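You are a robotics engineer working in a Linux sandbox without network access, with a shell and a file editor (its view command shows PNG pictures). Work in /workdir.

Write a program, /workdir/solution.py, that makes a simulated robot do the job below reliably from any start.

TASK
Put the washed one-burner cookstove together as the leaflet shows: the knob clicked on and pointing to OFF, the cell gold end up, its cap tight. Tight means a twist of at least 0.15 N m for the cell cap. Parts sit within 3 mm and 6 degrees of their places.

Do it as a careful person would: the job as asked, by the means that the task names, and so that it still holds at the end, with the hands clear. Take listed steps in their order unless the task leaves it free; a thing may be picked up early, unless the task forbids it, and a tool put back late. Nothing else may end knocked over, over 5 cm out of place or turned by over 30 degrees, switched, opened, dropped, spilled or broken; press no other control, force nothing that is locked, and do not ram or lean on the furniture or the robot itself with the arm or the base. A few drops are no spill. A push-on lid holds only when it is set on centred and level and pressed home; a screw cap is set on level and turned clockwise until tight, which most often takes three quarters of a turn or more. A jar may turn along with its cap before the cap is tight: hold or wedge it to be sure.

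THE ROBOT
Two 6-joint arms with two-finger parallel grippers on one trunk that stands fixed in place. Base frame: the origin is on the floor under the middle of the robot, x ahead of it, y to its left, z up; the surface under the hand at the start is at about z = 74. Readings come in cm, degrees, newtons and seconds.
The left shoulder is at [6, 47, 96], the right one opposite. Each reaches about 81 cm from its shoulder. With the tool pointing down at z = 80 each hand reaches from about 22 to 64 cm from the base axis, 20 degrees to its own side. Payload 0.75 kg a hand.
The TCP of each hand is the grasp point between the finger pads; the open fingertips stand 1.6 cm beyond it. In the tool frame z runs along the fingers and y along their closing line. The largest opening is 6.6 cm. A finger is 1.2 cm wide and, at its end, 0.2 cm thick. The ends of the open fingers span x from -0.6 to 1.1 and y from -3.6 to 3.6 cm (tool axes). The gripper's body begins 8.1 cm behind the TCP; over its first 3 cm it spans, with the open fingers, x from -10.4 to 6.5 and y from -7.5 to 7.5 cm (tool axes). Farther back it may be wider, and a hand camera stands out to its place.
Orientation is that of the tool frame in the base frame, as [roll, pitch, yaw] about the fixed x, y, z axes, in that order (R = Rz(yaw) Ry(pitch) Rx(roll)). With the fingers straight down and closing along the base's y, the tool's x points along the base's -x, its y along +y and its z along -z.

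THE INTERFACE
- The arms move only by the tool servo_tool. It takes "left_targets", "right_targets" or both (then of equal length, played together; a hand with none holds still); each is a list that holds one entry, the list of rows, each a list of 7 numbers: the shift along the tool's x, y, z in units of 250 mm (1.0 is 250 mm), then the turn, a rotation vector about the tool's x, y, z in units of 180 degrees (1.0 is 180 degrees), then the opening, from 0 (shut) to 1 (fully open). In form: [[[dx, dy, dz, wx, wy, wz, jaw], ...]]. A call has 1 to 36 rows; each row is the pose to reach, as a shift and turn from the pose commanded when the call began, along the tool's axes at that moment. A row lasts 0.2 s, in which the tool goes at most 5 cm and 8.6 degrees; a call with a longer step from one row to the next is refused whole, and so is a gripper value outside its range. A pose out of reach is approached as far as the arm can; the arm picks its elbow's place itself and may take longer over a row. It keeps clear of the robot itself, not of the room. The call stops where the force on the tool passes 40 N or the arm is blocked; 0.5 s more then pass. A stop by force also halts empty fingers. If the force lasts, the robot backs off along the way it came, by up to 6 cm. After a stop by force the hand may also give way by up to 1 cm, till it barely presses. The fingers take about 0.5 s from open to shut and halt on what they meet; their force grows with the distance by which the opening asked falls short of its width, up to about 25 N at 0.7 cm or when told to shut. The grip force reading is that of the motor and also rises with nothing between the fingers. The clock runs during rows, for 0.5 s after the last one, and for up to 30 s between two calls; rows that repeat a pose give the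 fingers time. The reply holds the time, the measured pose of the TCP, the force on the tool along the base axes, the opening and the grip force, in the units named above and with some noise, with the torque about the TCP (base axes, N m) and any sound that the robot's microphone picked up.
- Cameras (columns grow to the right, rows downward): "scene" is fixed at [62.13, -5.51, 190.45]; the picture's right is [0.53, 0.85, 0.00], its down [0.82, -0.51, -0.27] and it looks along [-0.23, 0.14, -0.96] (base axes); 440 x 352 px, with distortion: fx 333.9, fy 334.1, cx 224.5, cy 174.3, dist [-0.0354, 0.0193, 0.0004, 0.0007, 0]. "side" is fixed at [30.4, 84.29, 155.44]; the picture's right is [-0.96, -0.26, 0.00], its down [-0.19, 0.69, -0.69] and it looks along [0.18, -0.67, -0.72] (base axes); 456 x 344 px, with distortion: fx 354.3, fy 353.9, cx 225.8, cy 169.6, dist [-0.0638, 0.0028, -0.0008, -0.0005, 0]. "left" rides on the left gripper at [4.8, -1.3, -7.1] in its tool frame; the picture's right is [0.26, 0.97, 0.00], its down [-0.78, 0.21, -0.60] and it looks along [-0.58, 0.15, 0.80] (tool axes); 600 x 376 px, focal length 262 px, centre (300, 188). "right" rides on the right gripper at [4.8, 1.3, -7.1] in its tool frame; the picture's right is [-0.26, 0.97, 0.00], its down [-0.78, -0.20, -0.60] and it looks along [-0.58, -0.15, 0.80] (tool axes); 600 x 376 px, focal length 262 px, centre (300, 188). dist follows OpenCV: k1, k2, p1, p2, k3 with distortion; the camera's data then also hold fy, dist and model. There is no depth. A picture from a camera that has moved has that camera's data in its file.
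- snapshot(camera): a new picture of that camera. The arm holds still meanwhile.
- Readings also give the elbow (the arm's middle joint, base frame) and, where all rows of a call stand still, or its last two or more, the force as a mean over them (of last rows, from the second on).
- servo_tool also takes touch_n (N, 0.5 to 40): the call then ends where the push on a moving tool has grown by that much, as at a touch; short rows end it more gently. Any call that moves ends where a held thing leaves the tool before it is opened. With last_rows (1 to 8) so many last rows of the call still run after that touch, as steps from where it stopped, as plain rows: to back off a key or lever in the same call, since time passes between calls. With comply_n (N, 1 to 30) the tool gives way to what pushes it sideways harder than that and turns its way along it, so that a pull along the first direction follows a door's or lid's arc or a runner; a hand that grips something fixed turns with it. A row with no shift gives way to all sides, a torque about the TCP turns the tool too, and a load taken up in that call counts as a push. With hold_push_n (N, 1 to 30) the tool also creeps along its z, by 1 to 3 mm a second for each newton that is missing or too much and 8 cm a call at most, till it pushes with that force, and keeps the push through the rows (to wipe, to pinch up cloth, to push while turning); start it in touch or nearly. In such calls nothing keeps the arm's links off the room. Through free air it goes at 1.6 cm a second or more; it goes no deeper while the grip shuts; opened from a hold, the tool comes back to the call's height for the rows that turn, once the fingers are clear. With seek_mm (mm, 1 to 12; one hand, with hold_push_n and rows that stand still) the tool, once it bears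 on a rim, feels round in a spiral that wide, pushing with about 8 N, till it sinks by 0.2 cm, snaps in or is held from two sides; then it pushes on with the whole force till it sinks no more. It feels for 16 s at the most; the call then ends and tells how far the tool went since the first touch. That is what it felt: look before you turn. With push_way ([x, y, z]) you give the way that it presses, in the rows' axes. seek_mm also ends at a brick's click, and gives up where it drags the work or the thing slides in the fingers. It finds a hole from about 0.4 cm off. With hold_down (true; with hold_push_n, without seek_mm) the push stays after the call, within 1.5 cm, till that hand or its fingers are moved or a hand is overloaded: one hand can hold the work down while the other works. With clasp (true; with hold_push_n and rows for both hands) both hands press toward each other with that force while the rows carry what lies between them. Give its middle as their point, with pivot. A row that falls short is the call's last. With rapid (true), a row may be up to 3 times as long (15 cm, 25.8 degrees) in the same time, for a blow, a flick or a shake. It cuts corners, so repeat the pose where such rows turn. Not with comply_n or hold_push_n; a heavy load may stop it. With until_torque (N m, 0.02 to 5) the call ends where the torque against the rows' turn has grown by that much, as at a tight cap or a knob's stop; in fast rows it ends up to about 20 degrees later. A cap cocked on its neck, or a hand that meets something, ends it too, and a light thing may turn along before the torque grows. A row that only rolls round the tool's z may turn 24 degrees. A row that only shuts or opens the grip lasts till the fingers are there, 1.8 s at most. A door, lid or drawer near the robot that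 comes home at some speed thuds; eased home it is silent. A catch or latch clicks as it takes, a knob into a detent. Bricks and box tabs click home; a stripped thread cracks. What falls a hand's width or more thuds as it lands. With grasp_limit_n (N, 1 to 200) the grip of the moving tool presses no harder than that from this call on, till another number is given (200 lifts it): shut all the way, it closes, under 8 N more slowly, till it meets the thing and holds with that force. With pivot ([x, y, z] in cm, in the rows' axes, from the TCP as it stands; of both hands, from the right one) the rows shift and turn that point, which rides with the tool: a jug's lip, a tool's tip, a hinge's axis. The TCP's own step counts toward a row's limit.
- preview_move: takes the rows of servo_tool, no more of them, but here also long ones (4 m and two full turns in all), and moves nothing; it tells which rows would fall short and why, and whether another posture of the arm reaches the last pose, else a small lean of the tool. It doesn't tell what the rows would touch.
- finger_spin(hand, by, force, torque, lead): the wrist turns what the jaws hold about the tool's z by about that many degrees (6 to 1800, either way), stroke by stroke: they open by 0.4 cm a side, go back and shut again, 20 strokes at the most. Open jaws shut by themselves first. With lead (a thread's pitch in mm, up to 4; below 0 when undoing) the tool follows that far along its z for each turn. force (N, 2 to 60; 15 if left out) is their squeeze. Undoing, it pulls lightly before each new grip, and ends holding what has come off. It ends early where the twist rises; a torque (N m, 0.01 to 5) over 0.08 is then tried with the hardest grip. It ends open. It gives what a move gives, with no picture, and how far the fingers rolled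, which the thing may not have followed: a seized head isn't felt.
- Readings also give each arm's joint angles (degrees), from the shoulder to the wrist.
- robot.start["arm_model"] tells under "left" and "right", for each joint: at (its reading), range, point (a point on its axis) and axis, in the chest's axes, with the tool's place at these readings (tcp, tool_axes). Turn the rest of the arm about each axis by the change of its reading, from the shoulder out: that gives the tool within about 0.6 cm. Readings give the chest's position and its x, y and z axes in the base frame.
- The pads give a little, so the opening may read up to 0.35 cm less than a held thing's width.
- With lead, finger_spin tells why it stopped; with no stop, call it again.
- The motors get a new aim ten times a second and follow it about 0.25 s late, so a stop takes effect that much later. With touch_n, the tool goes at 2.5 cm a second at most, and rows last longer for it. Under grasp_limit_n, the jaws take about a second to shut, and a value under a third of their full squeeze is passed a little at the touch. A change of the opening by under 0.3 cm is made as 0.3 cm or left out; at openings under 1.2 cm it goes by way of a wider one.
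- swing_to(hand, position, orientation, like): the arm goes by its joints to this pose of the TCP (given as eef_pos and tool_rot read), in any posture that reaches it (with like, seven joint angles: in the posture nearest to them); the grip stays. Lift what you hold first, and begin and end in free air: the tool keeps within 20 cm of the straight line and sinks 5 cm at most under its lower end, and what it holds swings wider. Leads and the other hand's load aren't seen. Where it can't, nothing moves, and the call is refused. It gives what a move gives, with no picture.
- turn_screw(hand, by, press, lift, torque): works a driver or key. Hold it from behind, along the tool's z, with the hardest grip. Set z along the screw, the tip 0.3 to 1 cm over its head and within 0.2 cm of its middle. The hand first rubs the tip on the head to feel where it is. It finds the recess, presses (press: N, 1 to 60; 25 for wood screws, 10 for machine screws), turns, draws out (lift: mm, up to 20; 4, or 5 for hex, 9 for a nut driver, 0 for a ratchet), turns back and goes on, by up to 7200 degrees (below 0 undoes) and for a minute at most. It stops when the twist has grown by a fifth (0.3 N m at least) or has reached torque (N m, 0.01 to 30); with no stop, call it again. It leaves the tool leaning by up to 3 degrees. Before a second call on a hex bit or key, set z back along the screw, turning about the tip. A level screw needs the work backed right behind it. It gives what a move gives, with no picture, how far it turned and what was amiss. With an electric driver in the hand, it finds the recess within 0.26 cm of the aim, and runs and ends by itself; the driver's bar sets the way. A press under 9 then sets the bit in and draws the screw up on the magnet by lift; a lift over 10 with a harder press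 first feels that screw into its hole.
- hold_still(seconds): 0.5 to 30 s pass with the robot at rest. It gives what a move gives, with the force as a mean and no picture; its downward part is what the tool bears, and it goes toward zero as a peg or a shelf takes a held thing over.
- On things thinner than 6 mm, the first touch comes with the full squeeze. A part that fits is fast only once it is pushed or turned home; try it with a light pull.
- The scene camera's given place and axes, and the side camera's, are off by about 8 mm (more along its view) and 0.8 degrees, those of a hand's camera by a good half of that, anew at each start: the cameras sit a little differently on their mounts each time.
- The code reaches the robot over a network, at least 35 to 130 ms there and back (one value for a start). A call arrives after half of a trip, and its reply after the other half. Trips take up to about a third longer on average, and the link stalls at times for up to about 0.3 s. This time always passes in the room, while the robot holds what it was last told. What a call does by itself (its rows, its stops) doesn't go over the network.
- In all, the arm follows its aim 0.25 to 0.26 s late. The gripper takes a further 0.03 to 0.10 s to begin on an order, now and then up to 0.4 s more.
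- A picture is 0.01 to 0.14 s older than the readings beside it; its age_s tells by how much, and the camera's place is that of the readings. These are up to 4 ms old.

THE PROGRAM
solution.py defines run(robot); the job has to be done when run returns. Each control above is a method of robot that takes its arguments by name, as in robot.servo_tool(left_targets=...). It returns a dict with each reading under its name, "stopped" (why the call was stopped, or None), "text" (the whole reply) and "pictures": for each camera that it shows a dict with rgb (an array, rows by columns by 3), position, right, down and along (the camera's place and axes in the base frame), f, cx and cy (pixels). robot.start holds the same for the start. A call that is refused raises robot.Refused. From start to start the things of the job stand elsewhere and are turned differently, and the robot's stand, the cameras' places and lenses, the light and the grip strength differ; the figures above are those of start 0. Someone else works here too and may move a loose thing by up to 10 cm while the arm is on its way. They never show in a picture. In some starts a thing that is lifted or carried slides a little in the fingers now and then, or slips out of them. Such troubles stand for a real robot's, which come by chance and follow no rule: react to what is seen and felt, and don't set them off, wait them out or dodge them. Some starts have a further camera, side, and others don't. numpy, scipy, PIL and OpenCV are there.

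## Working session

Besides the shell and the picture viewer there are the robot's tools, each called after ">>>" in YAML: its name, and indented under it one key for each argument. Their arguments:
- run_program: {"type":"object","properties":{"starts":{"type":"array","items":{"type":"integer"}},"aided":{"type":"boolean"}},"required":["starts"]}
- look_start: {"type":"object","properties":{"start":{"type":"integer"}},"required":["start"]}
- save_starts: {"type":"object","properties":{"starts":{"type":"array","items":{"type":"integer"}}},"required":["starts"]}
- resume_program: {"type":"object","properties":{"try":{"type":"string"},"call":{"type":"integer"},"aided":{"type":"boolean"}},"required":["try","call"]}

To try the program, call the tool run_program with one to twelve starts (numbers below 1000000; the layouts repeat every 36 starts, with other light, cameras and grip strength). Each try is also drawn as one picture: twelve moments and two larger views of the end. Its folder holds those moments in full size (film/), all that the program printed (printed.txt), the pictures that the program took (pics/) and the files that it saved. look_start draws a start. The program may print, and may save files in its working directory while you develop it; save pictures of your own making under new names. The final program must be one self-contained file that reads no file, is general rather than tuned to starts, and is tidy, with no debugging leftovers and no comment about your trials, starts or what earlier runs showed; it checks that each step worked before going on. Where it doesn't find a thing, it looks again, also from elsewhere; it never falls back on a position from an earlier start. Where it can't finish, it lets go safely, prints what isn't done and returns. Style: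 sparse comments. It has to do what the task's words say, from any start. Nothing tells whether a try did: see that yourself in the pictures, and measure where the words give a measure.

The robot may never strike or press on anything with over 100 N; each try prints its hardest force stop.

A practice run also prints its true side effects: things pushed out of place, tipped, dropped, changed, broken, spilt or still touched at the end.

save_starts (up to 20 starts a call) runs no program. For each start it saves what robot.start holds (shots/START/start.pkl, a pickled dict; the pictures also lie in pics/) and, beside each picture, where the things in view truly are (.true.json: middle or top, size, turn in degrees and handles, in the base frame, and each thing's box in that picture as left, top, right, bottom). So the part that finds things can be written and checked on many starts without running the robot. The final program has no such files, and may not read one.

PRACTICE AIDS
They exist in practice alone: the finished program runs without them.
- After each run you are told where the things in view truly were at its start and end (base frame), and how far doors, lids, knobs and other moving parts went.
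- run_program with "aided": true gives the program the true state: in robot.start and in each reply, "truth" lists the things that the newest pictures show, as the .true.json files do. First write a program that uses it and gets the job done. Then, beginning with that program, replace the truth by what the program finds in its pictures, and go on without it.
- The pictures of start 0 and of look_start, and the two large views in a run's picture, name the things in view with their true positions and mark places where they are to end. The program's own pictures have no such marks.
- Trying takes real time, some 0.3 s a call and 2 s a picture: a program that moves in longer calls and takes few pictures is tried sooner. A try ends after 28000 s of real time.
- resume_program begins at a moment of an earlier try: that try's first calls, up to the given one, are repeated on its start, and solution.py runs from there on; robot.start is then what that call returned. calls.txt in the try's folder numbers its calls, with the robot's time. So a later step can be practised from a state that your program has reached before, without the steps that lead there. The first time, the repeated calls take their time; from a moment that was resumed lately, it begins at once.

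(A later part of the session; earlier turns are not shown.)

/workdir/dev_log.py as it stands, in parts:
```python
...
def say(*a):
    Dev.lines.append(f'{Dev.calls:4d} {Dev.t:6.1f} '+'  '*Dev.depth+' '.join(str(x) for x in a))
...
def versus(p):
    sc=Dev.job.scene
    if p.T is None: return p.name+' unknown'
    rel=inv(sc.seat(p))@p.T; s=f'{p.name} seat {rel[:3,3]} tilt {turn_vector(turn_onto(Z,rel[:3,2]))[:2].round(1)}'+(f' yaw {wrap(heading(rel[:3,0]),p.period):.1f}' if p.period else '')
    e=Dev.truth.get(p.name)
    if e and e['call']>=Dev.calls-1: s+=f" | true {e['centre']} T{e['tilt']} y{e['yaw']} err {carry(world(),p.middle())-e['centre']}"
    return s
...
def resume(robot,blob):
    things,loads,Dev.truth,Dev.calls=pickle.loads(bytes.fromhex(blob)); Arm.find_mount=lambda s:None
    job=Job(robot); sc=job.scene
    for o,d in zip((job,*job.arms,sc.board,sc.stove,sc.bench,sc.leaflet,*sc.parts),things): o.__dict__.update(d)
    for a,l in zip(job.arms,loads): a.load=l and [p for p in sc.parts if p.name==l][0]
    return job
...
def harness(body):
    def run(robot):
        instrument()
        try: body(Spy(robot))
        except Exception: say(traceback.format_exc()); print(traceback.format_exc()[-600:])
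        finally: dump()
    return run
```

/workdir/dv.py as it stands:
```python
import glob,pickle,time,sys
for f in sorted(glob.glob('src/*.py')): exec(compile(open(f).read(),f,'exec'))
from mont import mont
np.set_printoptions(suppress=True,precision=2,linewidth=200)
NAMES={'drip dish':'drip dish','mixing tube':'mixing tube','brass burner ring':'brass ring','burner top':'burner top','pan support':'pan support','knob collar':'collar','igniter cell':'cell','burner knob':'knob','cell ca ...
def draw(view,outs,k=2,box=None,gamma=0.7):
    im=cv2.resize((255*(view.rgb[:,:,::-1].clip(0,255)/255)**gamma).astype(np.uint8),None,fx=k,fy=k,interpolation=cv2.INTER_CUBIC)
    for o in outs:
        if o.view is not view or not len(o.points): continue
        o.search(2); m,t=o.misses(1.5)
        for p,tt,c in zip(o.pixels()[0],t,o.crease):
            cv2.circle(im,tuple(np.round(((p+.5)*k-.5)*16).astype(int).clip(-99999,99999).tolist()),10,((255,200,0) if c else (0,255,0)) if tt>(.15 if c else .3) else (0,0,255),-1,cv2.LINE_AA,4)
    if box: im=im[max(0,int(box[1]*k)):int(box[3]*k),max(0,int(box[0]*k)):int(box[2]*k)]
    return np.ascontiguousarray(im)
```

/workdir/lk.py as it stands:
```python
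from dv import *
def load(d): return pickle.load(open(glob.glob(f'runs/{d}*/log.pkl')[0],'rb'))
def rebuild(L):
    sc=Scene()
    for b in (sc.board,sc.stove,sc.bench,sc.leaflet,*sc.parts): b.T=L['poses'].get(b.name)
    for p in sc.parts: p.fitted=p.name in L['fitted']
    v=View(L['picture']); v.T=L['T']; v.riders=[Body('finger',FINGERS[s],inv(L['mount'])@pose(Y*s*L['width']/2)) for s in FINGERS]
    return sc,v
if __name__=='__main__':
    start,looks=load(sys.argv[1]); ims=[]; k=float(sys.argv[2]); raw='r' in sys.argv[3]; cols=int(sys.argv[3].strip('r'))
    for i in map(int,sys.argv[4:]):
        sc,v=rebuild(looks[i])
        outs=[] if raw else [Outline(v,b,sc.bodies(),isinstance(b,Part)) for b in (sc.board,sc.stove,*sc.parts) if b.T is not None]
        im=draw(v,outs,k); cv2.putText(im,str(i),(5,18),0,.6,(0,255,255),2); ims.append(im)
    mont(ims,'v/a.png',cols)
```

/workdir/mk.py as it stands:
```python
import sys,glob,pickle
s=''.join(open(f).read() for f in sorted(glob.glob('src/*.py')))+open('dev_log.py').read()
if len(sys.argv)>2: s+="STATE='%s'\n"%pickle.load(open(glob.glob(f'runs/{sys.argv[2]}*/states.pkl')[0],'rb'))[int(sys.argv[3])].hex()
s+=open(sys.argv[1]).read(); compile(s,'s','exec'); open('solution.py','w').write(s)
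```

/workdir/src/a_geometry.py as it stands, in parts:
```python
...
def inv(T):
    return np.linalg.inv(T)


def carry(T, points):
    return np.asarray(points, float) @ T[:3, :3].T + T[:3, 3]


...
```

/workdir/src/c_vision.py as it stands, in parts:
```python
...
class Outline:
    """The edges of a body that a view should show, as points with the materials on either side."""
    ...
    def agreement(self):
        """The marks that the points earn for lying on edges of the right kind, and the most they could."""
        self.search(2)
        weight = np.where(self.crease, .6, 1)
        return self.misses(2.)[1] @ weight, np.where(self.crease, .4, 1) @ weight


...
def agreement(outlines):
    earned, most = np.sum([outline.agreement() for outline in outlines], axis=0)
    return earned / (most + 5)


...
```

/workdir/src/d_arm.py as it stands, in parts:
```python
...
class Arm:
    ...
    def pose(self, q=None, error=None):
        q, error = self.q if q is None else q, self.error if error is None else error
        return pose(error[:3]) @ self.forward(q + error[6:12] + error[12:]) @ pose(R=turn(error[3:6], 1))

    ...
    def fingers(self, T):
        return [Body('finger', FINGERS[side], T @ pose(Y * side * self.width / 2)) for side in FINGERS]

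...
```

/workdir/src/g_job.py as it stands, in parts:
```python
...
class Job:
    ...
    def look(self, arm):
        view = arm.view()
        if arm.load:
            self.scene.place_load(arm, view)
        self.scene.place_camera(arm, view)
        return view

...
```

View /workdir/v/a.png

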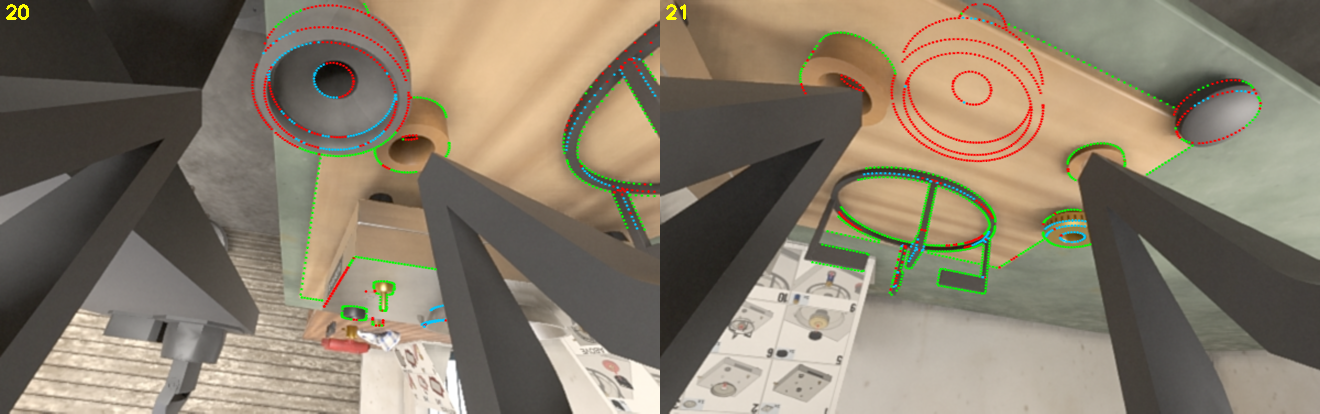

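```bash
cd /workdir && cat > dev_a.py <<'EOF'
def body(robot):
    job=resume(robot,STATE); arm=job.arms[0]; p=job.scene.parts[1]
    job.look(arm); say(versus(p), 'tube in tool', carry(inv(arm.pose())@p.T,(0,0,5.2)))
run=harness(body)
EOF
python3 mk.py dev_a.py 030_start111 92
```

```text
(no output)
```

>>> resume_program:
  try: "030_start111"
  call: 92
  aided: true

```text
start 111: the program ran to its end; ended at 141 s after 1 calls; force stops 0; side effects: gs tube is still touched; picture: runs/031_start111/film.png
truly, at the start (base frame, cm): drip dish middle [58.2, -28.9, 76.0], turned 137.0 degrees; mixing tube middle [28.7, 23.1, 78.1], turned -107.0 degrees; brass burner ring middle [42.5, 38.7, 76.2], turned 153.0 degrees; burner top middle [27.3, 37.6, 75.1], turned 24.0 degrees; pan support middle [50.5, 24.0, 78.7], turned -90.0 degrees; knob collar middle [38.5, -22.0, 76.3], turned -90.0 degrees; igniter cell middle [48.5, -44.3, 76.5], turned 179.0 degrees; burner knob middle [36.7, -33.3, 76.6], turned 41.0 degrees; cell cap middle [40.2, -44.3, 75.9], turned 96.0 degrees; one-burner stove body middle [46.2, -3.2, 79.9], turned -90.0 degrees; burner parts board middle [45.0, -2.0, 75.7], turned -90.0 degrees
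truly, at the end (base frame, cm): drip dish middle [50.3, -1.9, 83.0], turned 143.0 degrees; mixing tube middle [28.7, 23.1, 78.1], turned -107.0 degrees; brass burner ring middle [42.5, 38.7, 76.2], turned 153.0 degrees; burner top middle [27.3, 37.6, 75.1], turned 24.0 degrees; pan support middle [50.5, 24.0, 78.7], turned -90.0 degrees; knob collar middle [38.5, -22.0, 76.3], turned -90.0 degrees; igniter cell middle [48.5, -44.3, 76.5], turned 179.0 degrees; burner knob middle [36.7, -33.3, 76.6], turned 41.0 degrees; cell cap middle [40.2, -44.3, 75.9], turned 96.0 degrees; one-burner stove body middle [46.2, -3.2, 79.9], turned -90.0 degrees; burner parts board middle [45.0, -2.0, 75.7], turned -90.0 degrees
```

```bash
cd /workdir && cat runs/031*/log.txt | cut -c1-250; python3 lk.py 031 1.6 1 0
```

```text
  93    0.0 look #0 left q [-35.   7. 138. -43.  28. 101.] cam 0.71 [ 0.06 -0.29  0.22 -0.24 -0.06  0.52]
  93    0.0 mixing tube seat [-21.49  25.07  -4.8 ] tilt [-0.  0.] | true [28.7, 23.1, 78.1] T0 y-107.0 err [ 0.07  0.05 -0.  ] tube in tool [0.55 0.02 0.97]
```

View /workdir/v/a.png

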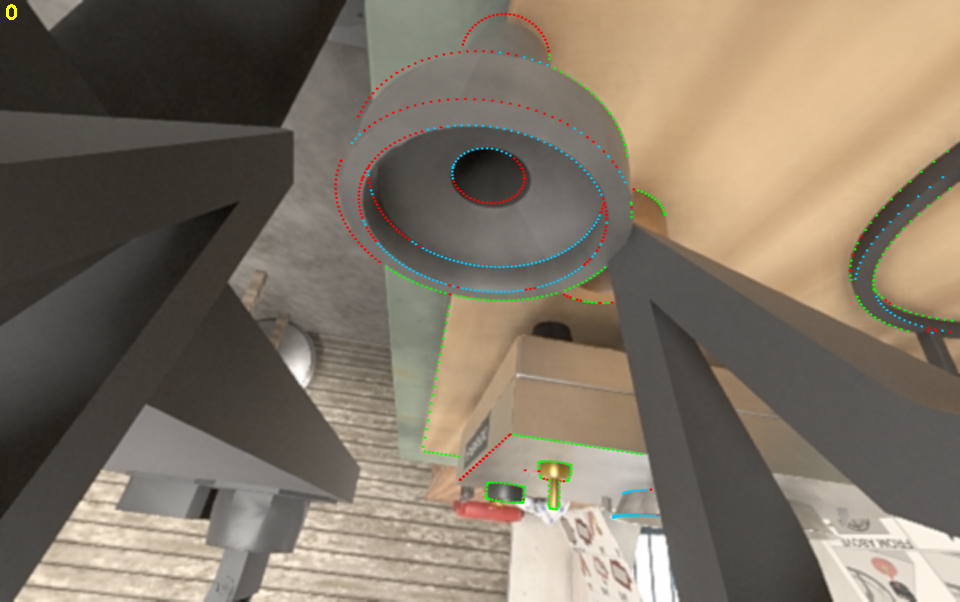

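```bash
cd /workdir && cat > mt.py <<'EOF'
from lk import *
for d in sorted(glob.glob('runs/030*')+glob.glob('runs/029*')):
    start,looks=pickle.load(open(d+'/log.pkl','rb')); out=d[5:]
    for a in ('left','right'):
        Ls=[L for L in looks if L['arm']==a and not L['load']]; qs=[]
        for L in Ls[:7]:
            sc,v=rebuild(L); f=v.fingers(); v.riders=[]; qs.append(agreement([Outline(v,b,f) for b in f]))
        out+=f" {a} {Ls[0]['mount'][:3,3]} q {np.mean(qs):.2f} err {Ls[-1]['error'][:3].round(1)}"
    print(out)
start,looks=load('031'); sc,v=rebuild(looks[0]); f=v.fingers(); v.riders=[]
cv2.imwrite('v/a.png',draw(v,[Outline(v,b,f) for b in f],1.5))
EOF
python3 mt.py
```

```text
029_start11 left [ 4.8  -0.76 -7.61] q 0.84 err [ 0.9  0.3 -0. ] right [ 4.37  1.64 -7.55] q 0.79 err [ 1.  -0.2 -0. ]
029_start18 left [ 4.18 -1.53 -6.24] q 0.76 err [ 0.2 -0.8 -0.1] right [ 4.7   1.04 -6.51] q 0.89 err [ 1.7 -0.9 -0. ]
029_start19 left [ 4.78 -1.02 -6.7 ] q 0.85 err [-0.8  0.8  0.2] right [ 4.68  1.73 -7.1 ] q 0.83 err [-2.5  0.9  0.3]
029_start24 left [ 5.14 -0.84 -7.23] q 0.77 err [-2.2  0.9  0.2] right [ 5.02  1.04 -7.12] q 0.88 err [-1.2  0.1  0. ]
029_start26 left [ 4.72 -1.27 -7.5 ] q 0.76 err [-2.   1.7 -0.2] right [ 4.53  0.95 -7.24] q 0.89 err [-2.9  2.  -0.2]
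029_start28 left [ 5.48 -1.5  -7.73] q 0.78 err [ 0.1  2.1 -0. ] right [ 4.45  1.51 -7.06] q 0.78 err [-0.7  1.7  0.1]
029_start33 left [ 4.98 -1.01 -6.81] q 0.85 err [-0.9 -0.7  0.1] right [ 4.76  1.56 -7.53] q 0.82 err [-1.6 -0.5  0. ]
029_start4 left [ 5.13 -1.79 -7.86] q 0.72 err [-3.   0.9  0.1] right [ 5.06  1.77 -7.49] q 0.72 err [-3.9  1.1  0.1]
030_start109 left [ 4.53 -1.32 -7.08] q 0.79 err [ 0.2  0.4 -0. ] right [ 4.71  1.66 -7.78] q 0.83 err [1.2 0.1 0. ]
030_start110 left [ 4.25 -1.44 -7.08] q 0.76 err [ 0.3  0.4 -0. ] right [ 4.85  0.99 -7.81] q 0.81 err [-0.4  0.7  0.1]
030_start111 left [ 4.11 -0.99 -7.3 ] q 0.39 err [ 2.   0.6 -1.3] right [ 5.36  0.8  -7.02] q 0.85 err [ 0.2  0.2 -0. ]
030_start115 left [ 5.39 -1.27 -7.92] q 0.77 err [0.6 0.7 0.1] right [ 4.31  0.82 -6.73] q 0.85 err [ 0.4  0.5 -0. ]
030_start116 left [ 5.2  -1.43 -6.64] q 0.77 err [-2.5 -1.   0. ] right [ 4.99  1.31 -7.32] q 0.87 err [-1.  -1.1  0. ]
030_start118 left [ 3.92 -1.29 -6.84] q 0.72 err [-3.3 -2.  -0.2] right [ 4.61  1.47 -7.37] q 0.74 err [-2.4 -1.7 -0. ]
030_start120 left [ 4.46 -1.44 -7.15] q 0.79 err [-0.7 -0.1 -0. ] right [ 4.56  1.4  -6.79] q 0.76 err [-1.7  0.1 -0.1]
030_start123 left [ 4.16 -1.05 -6.38] q 0.79 err [-2.   0.2  0.1] right [ 4.94  0.76 -6.85] q 0.85 err [-1.   0.3  0.2]
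030_start125 left [ 4.63 -0.9  -6.96] q 0.76 err [-0.4 -0.8 -0.1] right [ 4.74  1.17 -7.33] q 0.81 err [ 0.4 -0.3 -0. ]
030_start130 left [ 4.73 -1.8  -7.03] q 0.73 err [ 0.4 -1.  -0. ] right [ 5.16  1.31 -6.99] q 0.77 err [ 1.4 -1.5 -0. ]
030_start131 left [ 4.54 -1.31 -6.56] q 0.83 err [ 1.8 -0.4  0.1] right [ 4.76  1.17 -7.32] q 0.81 err [ 1.9 -1.1  0.2]
030_start133 left [ 4.69 -1.43 -6.71] q 0.82 err [0.7 0.5 0.2] right [ 5.61  1.33 -7.84] q 0.78 err [ 1.2  0.2 -0. ]
```

View /workdir/v/a.png

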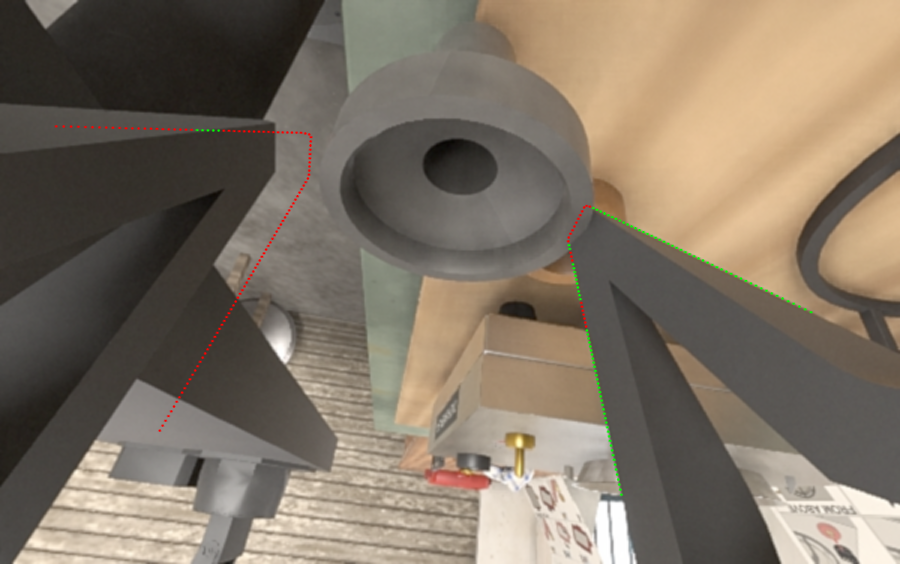

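```bash
cd /workdir && ls && wc -l src/*.py && cat src/a_geometry.py src/b_models.py
```

```text
P.json
an1.py
ba.py
cov.py
dev0.py
dev_a.py
dev_b.py
dev_full.py
dev_log.py
dev_survey.py
dv.py
ed.py
fing.py
fr.py
geo.py
h1.py
h10.py
h2.py
h3.py
h4.py
h5.py
h6.py
h7.py
h8.py
h9.py
kin.py
lg.sh
lib0.py
lk.py
lz.py
mk.py
mont.py
mounts.pkl
mt.py
par.py
pf.py
pics
runs
s1.py
s2.py
shots
solution.py
src
st.py
start0
sv.py
sv2.py
sv3.py
sv4.py
t1.py
t2.py
t3.py
tab.py
v
wba.pkl
wba.py
wba2.pkl
wba2.py
wba3.pkl
wba3.py
  218 src/a_geometry.py
  102 src/b_models.py
  177 src/c_vision.py
  231 src/d_arm.py
  264 src/e_scene.py
  214 src/f_plan.py
  274 src/g_job.py
 1480 total
"""Puts the one-burner cookstove together. Lengths are in cm, angles in degrees unless a name says otherwise."""
import itertools

import cv2
import numpy as np
from scipy.spatial import ConvexHull
from scipy.spatial.transform import Rotation

# ---------------------------------------------------------------- poses

X, Y, Z = np.eye(3)


def winner(trials):
    return max(trials, key=lambda trial: trial[0])


def cheapest(options):
    return min(options, key=lambda option: option[0])


def unit(v):
    return v / (np.linalg.norm(v, axis=-1, keepdims=True) + 1e-12)


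def turn(axis, degrees):
    return cv2.Rodrigues(np.radians(degrees) * np.asarray(axis, float))[0]


def turn_vector(R):
    return Rotation.from_matrix(R).as_rotvec(degrees=True)


def angle(a, b):
    return np.degrees(np.arctan2(np.linalg.norm(np.cross(a, b)), np.dot(a, b)))


def turn_onto(a, b):
    axis = np.cross(a, b)
    return turn(unit(axis) if np.linalg.norm(axis) > 1e-9 else X, angle(a, b))


def heading(v):
    return np.degrees(np.arctan2(v[1], v[0]))


def wrap(degrees, period=360):
    return (degrees + period / 2) % period - period / 2


def pose(p=(0, 0, 0), R=np.eye(3)):
    T = np.eye(4)
    T[:3, :3], T[:3, 3] = R, p
    return T


def inv(T):
    return np.linalg.inv(T)


def carry(T, points):
    return np.asarray(points, float) @ T[:3, :3].T + T[:3, 3]


def nudged(T, step):
    """T shifted by step[:3] and turned about its own origin by step[3:], both in the outer axes."""
    return pose(T[:3, 3] + step[:3], turn(step[3:], 1) @ T[:3, :3])


def offset(T, base):
    return np.r_[T[:3, 3] - base[:3, 3], turn_vector(T[:3, :3] @ base[:3, :3].T)]


def turned_about(T, point, R):
    return pose(point - R @ point, R) @ T


def raised(T, height):
    return pose(height * Z) @ T


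# ---------------------------------------------------------------- solids

class Lathe:
    """A solid of revolution about a vertical axis; the profile is a closed polygon of (radius, height)."""

    def __init__(self, material, profile, at=(0, 0), marked=True):
        self.material, self.marked = material, marked
        self.at = np.array([*at, 0.])
        self.a = np.array(profile, float)
        self.d = np.roll(self.a, -1, 0) - self.a
        low, high = self.a[:, 1].min(), self.a[:, 1].max()
        self.middle = self.at + Z * (low + high) / 2
        self.bound = np.hypot(self.a[:, 0].max(), (high - low) / 2)
        self.corners = np.vstack([self.circle(r, z, 24)[0] for r, z in self.a])

    def circle(self, r, z, count):
        t = (np.arange(count) + .5) * 2 * np.pi / count
        out = np.c_[np.cos(t), np.sin(t), 0 * t]
        return self.at + r * out + z * Z, np.cross(Z, out)

    def distance(self, points):
        p = points - self.at
        r, z = np.hypot(p[:, :1], p[:, 1:2]) - self.a[:, 0], p[:, 2:] - self.a[:, 1]
        dr, dz = self.d.T
        t = np.clip((r * dr + z * dz) / (dr * dr + dz * dz), 0, 1)
        gap = np.hypot(r - t * dr, z - t * dz)[:, 2 * self.a[:, 0] + dr > 0].min(1)
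        crossings = ((z < 0) != (z < dz)) & ((r * dz < z * dr) == (dz > 0))
        return np.where(crossings.sum(1) % 2, -gap, gap)

    def hit(self, eye, rays):
        o = eye - self.at
        A, B, C = (rays[:, :2] ** 2).sum(1)[:, None], (rays[:, :2] @ o[:2])[:, None], o[:2] @ o[:2]
        (r0, z0), (dr, dz), rise = self.a.T, self.d.T, rays[:, 2:]
        flat = np.abs(dz) < 1e-6
        with np.errstate(all='ignore'):
            slope = dr / np.where(flat, 1, dz)
            r, g = r0 + slope * (o[2] - z0), slope * rise
            a, b = A - g * g, B - r * g
            root = np.sqrt(b * b - a * (C - r * r))
            best = np.full(len(rays), np.inf)
            for t in ((-b - root) / a, (-b + root) / a):
                t = np.where(flat, (z0 - o[2]) / rise, t)
                along = np.where(flat, (np.sqrt(A * t * t + 2 * B * t + C) - r0) / dr, (o[2] + t * rise - z0) / dz)
                best = np.minimum(best, np.where((along >= 0) & (along <= 1) & (t > 0), t, np.inf).min(1))
        return best

    def edges(self, eye, pitch):
        spacing = pitch * np.linalg.norm(eye - self.middle)
        found = [self.circle(r, z, int(np.clip(6.3 * r / spacing, 10, 140))) for r, z in self.a if r > 0]
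        o = eye - self.at
        for (r, z), (dr, dz) in zip(self.a, self.d):
            if abs(dz) < 1e-6 or r + dr / 2 <= 0:
                continue
            cosine = (r + dr / dz * (o[2] - z)) / (np.hypot(o[0], o[1]) + 1e-9)
            if abs(cosine) < 1:
                for t in np.arctan2(o[1], o[0]) + np.arccos(cosine) * np.array([-1, 1]):
                    out = np.array([np.cos(t), np.sin(t), 0])
                    found.append(dotted(self.at + r * out + z * Z, dr * out + dz * Z, eye, pitch))
        return found


class Hull:
    """A convex solid given by its corners."""

    def __init__(self, material, corners, marked=True):
        self.material, self.marked = material, marked
        self.corners = np.array(corners, float)
        self.middle = self.corners.mean(0)
        self.bound = np.linalg.norm(self.corners - self.middle, axis=1).max()
        hull = ConvexHull(self.corners)
        self.planes = np.unique(hull.equations.round(7), axis=0)
        self.lines = [self.corners[np.delete(hull.simplices[i], k)]
                      for i, beside in enumerate(hull.neighbors) for k, j in enumerate(beside)
                      if i < j and hull.equations[i, :3] @ hull.equations[j, :3] < .97]

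    def distance(self, points):
        return (points @ self.planes[:, :3].T + self.planes[:, 3]).max(1)

    def hit(self, eye, rays):
        closing = rays @ self.planes[:, :3].T + 1e-12
        t = -(self.planes[:, :3] @ eye + self.planes[:, 3]) / closing
        enter, leave = np.where(closing < 0, t, 0).max(1), np.where(closing > 0, t, np.inf).min(1)
        return np.where((enter < leave) & (enter > 0), enter, np.inf)

    def edges(self, eye, pitch):
        return [dotted(a, b - a, eye, pitch) for a, b in self.lines]


def dotted(start, span, eye, pitch):
    """Points and tangents along a line, about pitch radians apart as seen from the eye."""
    way = unit(span)
    foot = start + way * ((eye - start) @ way)
    away = np.linalg.norm(eye - foot)
    first, last = (np.arctan2((p - foot) @ way, away) for p in (start, start + span))
    count = int(np.clip(round((last - first) / pitch), 1, 110))
    t = first + (np.arange(count)[:, None] + .5) / count * (last - first)
    return foot + away * np.tan(t) * way, np.tile(way, (count, 1))


def block(material, xs, ys, zs, yaw=0, marked=True):
    return Hull(material, np.array(list(itertools.product(xs, ys, zs))) @ turn(Z, yaw).T, marked)


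def tube(material, inner, outer, low, high, **more):
    return Lathe(material, [(inner, low), (outer, low), (outer, high), (inner, high)], **more)


class Body:
    """A rigid thing: its solids and its pose."""

    def __init__(self, name, solids, T=None):
        self.name, self.solids, self.T = name, solids, T
        self.corners = np.vstack([s.corners for s in solids])

    def distance(self, points, within=3.):
        local, gap = carry(inv(self.T), points), np.full(len(points), within)
        for solid in self.solids:
            near = np.linalg.norm(local - solid.middle, axis=1) < solid.bound + within
            if near.any():
                gap[near] = np.minimum(gap[near], solid.distance(local[near]))
        return gap


def cast(bodies, eye, rays):
    """For each ray: the distance to, the material of and the number of the first body that it meets."""
    depth, material, owner = np.full(len(rays), np.inf), np.zeros(len(rays), int), np.full(len(rays), -1)
    for k, body in enumerate(bodies):
        o, d = carry(inv(body.T), eye), rays @ body.T[:3, :3]
        for solid in body.solids:
            to = solid.middle - o
            near = np.flatnonzero(to @ to - np.maximum(d @ to, 0) ** 2 < solid.bound ** 2)
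            if len(near):
                t = solid.hit(o, d[near])
                first = t < depth[near]
                near = near[first]
                depth[near], material[near], owner[near] = t[first], solid.material, k
    return depth, material, owner


# ---------------------------------------------------------------- what things look like

OTHER, DARK, STEEL, MIRROR, WOOD, STAIN, BENCH, BRASS, RED, BLUE, WHITE = range(11)
TONE, SPREAD = np.hsplit(np.array([
    (4.85, .02, .06, .55, .060, .080),
    (4.1, .02, .037, .42, .018, .024),
    (5.0, .025, .055, .25, .015, .022),
    (4.7, .08, .13, .35, .040, .050),
    (4.9, .09, .145, .25, .020, .025),
    (4.45, .135, .185, .35, .025, .030),
    (4.75, -.015, .055, .28, .012, .018),
    (4.7, .11, .29, .35, .035, .055),
    (4.6, .40, .23, .30, .080, .050),
    (4.4, -.06, -.20, .40, .050, .090),
    (5.45, .01, .03, .15, .015, .025)]), 2)

BENCH_Z, BOARD_THICKNESS, STOVE_HEIGHT = 74., 1.2, 7.
WELL, SPINDLE = (-14, -7.5), (-14, 6.5)
OFF = -90
THREAD_PITCH = .3

# The stove's origin is on its top under the burner, the board's in the middle of its top, a part's under its middle.
STOVE = [
    block(STEEL, (-18, 10), (-12.5, 12.5), (-.02, 0)),
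    block(MIRROR, (-18, 10), (-12.5, 12.5), (-6, -.02), marked=False),
    block(BRASS, (5.5, 7.5), (-15, -12.5), (-4, -2.5), marked=False),
    Lathe(DARK, [(0, 0), (1.68, 0), (1.68, 1.07), (1.555, 1.37), (1.34, 1.37), (1.2, .01), (0, .01)]),
    Lathe(DARK, [(0, 0), (1.64, 0), (1.64, .97), (1.58, 1.17), (1.35, .97), (1.35, .01), (0, .01)], WELL),
    Lathe(BRASS, [(0, 0), (.94, 0), (.94, .34), (.79, .79), (.29, .79), (.29, 2.15), (.22, 2.35), (0, 2.35)], SPINDLE),
    Hull(RED, [(SPINDLE[0] + x, SPINDLE[1] - y, z) for x, y in ((0, 2.79), (.85, 3.7), (-.85, 3.7)) for z in (0, .02)]),
    *(block(STEEL, (7.5, 8), (-.4, .4), (0, .9), yaw, marked=False) for yaw in range(45, 360, 90))]
STOVE_ON_BOARD = pose((5.15, 0, STOVE_HEIGHT))
BOARD = [
    block(WOOD, (-16.5, 16.5), (-41, 41), (-BOARD_THICKNESS, 0)),
    tube(STAIN, 1.37, 2.2, 0, 2.2, at=(-11, 19.5)),
    tube(STAIN, 1.2, 2., 0, .6, at=(-11, 36.5)),
    tube(WOOD, 0, 1.5, 0, .65, at=(-6.5, -20), marked=False)]
WORKBENCH = [block(BENCH, (-20.5, 55), (-53, 100), (-1.3, -BOARD_THICKNESS), marked=False),
             block(OTHER, (-22, 55), (-130, 100), (-6, -1.3), marked=False),
             block(OTHER, (-14, 55), (-130, -70), (-BOARD_THICKNESS, 8), marked=False)]
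LEAFLET = [Hull(OTHER, [(x, y, z) for x, z in ((21, -1.2), (30, 27), (46, -1.2)) for y in (-24, 24)], marked=False)]
ROBOT_STAND = [block(OTHER, (-20, 18), (-62, 62), (76, 85), marked=False)]


class Part(Body):
    """A loose part: its seat on the stove, how deep it goes into that, how much farther it travels as it is
    fastened, and where the fingers take it. Its patch is the ring of it that shows from above."""

    def __init__(self, name, solids, patch, seat, depth, width, tips, period=0, yaw=0, travel=0):
        super().__init__(name, solids)
        self.seat, self.depth, self.lift = pose(seat, turn(Z, yaw)), depth, min(depth, 2.2) + 1
        self.width, self.tips, self.period, self.travel = width, tips, period, travel
        self.materials, self.patch = {solid.material for solid in solids[:2]}, patch
        self.radius, self.height = np.hypot(*self.corners[:, :2].T).max(), self.corners[:, 2].max()
        self.fitted, self.sunk = False, 0

    def middle(self):
        return carry(self.T, Z * self.height / 2)


def parts_in_order():
    prongs = [block(DARK, radii, (-.27, .27), heights, yaw) for yaw in range(0, 360, 90)
              for radii, heights in (((8.32, 8.86), (.63, 5.32)), ((3.66, 8.86), (5.32, 6.95)))]
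    return [
        Part('drip dish', [Lathe(STEEL, [(1.82, 0), (6.2, 0), (7.28, 1.72), (6.97, 1.72), (6.05, .15), (1.82, .15)])],
             patch=(2.2, 6.5, .8), seat=(0, 0, 0), depth=1.4, width=.25, tips=.7),
        Part('mixing tube', [Lathe(DARK, [(.8, 0), (1.2, 0), (1.2, 3.35), (2.9, 4.6), (2.9, 5.8), (2.46, 5.8),
                                          (2.46, 5.04), (.8, 4.35)])],
             patch=(0, 2.4, 4.6), seat=(0, 0, -2.2), depth=3.55, width=5.8, tips=4.5),
        Part('brass ring', [Lathe(BRASS, [(1.1, 0), (2.2, 0), (2.2, .6), (2.89, .6), (2.9, 1.56), (2.6, 1.95),
                                          (1.2, 1.95)])],
             patch=(1.2, 2.6, 1.3), seat=(0, 0, 2.98), depth=.6, width=5.8, tips=.75),
        Part('burner top', [Lathe(DARK, [(0, 0), (.95, 0), (.95, .77), (2, .77), (2, 1.67), (0, 1.9)])],
             patch=(0, 1.7, 1.2), seat=(0, 0, 4.13), depth=.75, width=4., tips=.85),
        Part('pan support', [tube(DARK, 8.22, 8.78, 0, .63), *prongs],
             patch=(8.25, 8.75, .4), seat=(0, 0, 0), depth=.9, width=.54, tips=5.2, period=90),
        Part('collar', [Lathe(RED, [(1, 0), (2.39, 0), (2.39, .68), (2.29, .92), (1, .92)])],
             patch=(1.1, 2.2, 1), seat=(*SPINDLE, 0), depth=.8, width=4.8, tips=.2),
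        Part('knob', [tube(DARK, 0, 1.9, 0, 1), block(DARK, (-1.86, 1.86), (-.57, .57), (1, 2.82)),
                      block(WHITE, (.09, 1.73), (-.22, .22), (2.82, 2.84))],
             patch=(0, 1.6, 1.2), seat=(*SPINDLE, 1.1), depth=1.25, width=1.25, tips=1.15, period=360, yaw=OFF,
             travel=.2),
        Part('cell', [tube(BLUE, 0, 1.29, 0, 3.67), tube(BRASS, 0, 1.29, 3.67, 4.78), tube(MIRROR, 0, .4, 4.78, 5)],
             patch=(0, 1.2, 1.6), seat=(*WELL, -2.8), depth=4, width=2.6, tips=3.75),
        Part('cap', [Lathe(DARK, [(0, 0), (1.98, 0), (1.85, 2.39), (0, 2.39)])],
             patch=(0, 1.7, 1.3), seat=(*WELL, .8), depth=1.4, width=4., tips=.6, travel=.62)]


def finger(side):
    """One finger, with its pad at the origin."""
    def hull(sections, **more):
        return Hull(DARK, [(x, side * y, z) for z, xs, ys in sections for x in xs for y in ys], **more)
    return [hull([(1.585, (-.176, .818), (.004, .171)), (-4.5, (-2.342, 2.037), (.595, 2.844))]),
            hull([(-3.4, (-1.9, 1.85), (.5, 2.3)), (-5, (-2.6, 3.3), (.6, 3)), (-6.5, (-2.6, 3.3), (.6, 3))],
                 marked=False)]


FINGERS = {side: finger(side) for side in (1, -1)}
TIP = np.array([.32, 0, 1.585])
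OPENING = 6.6
```

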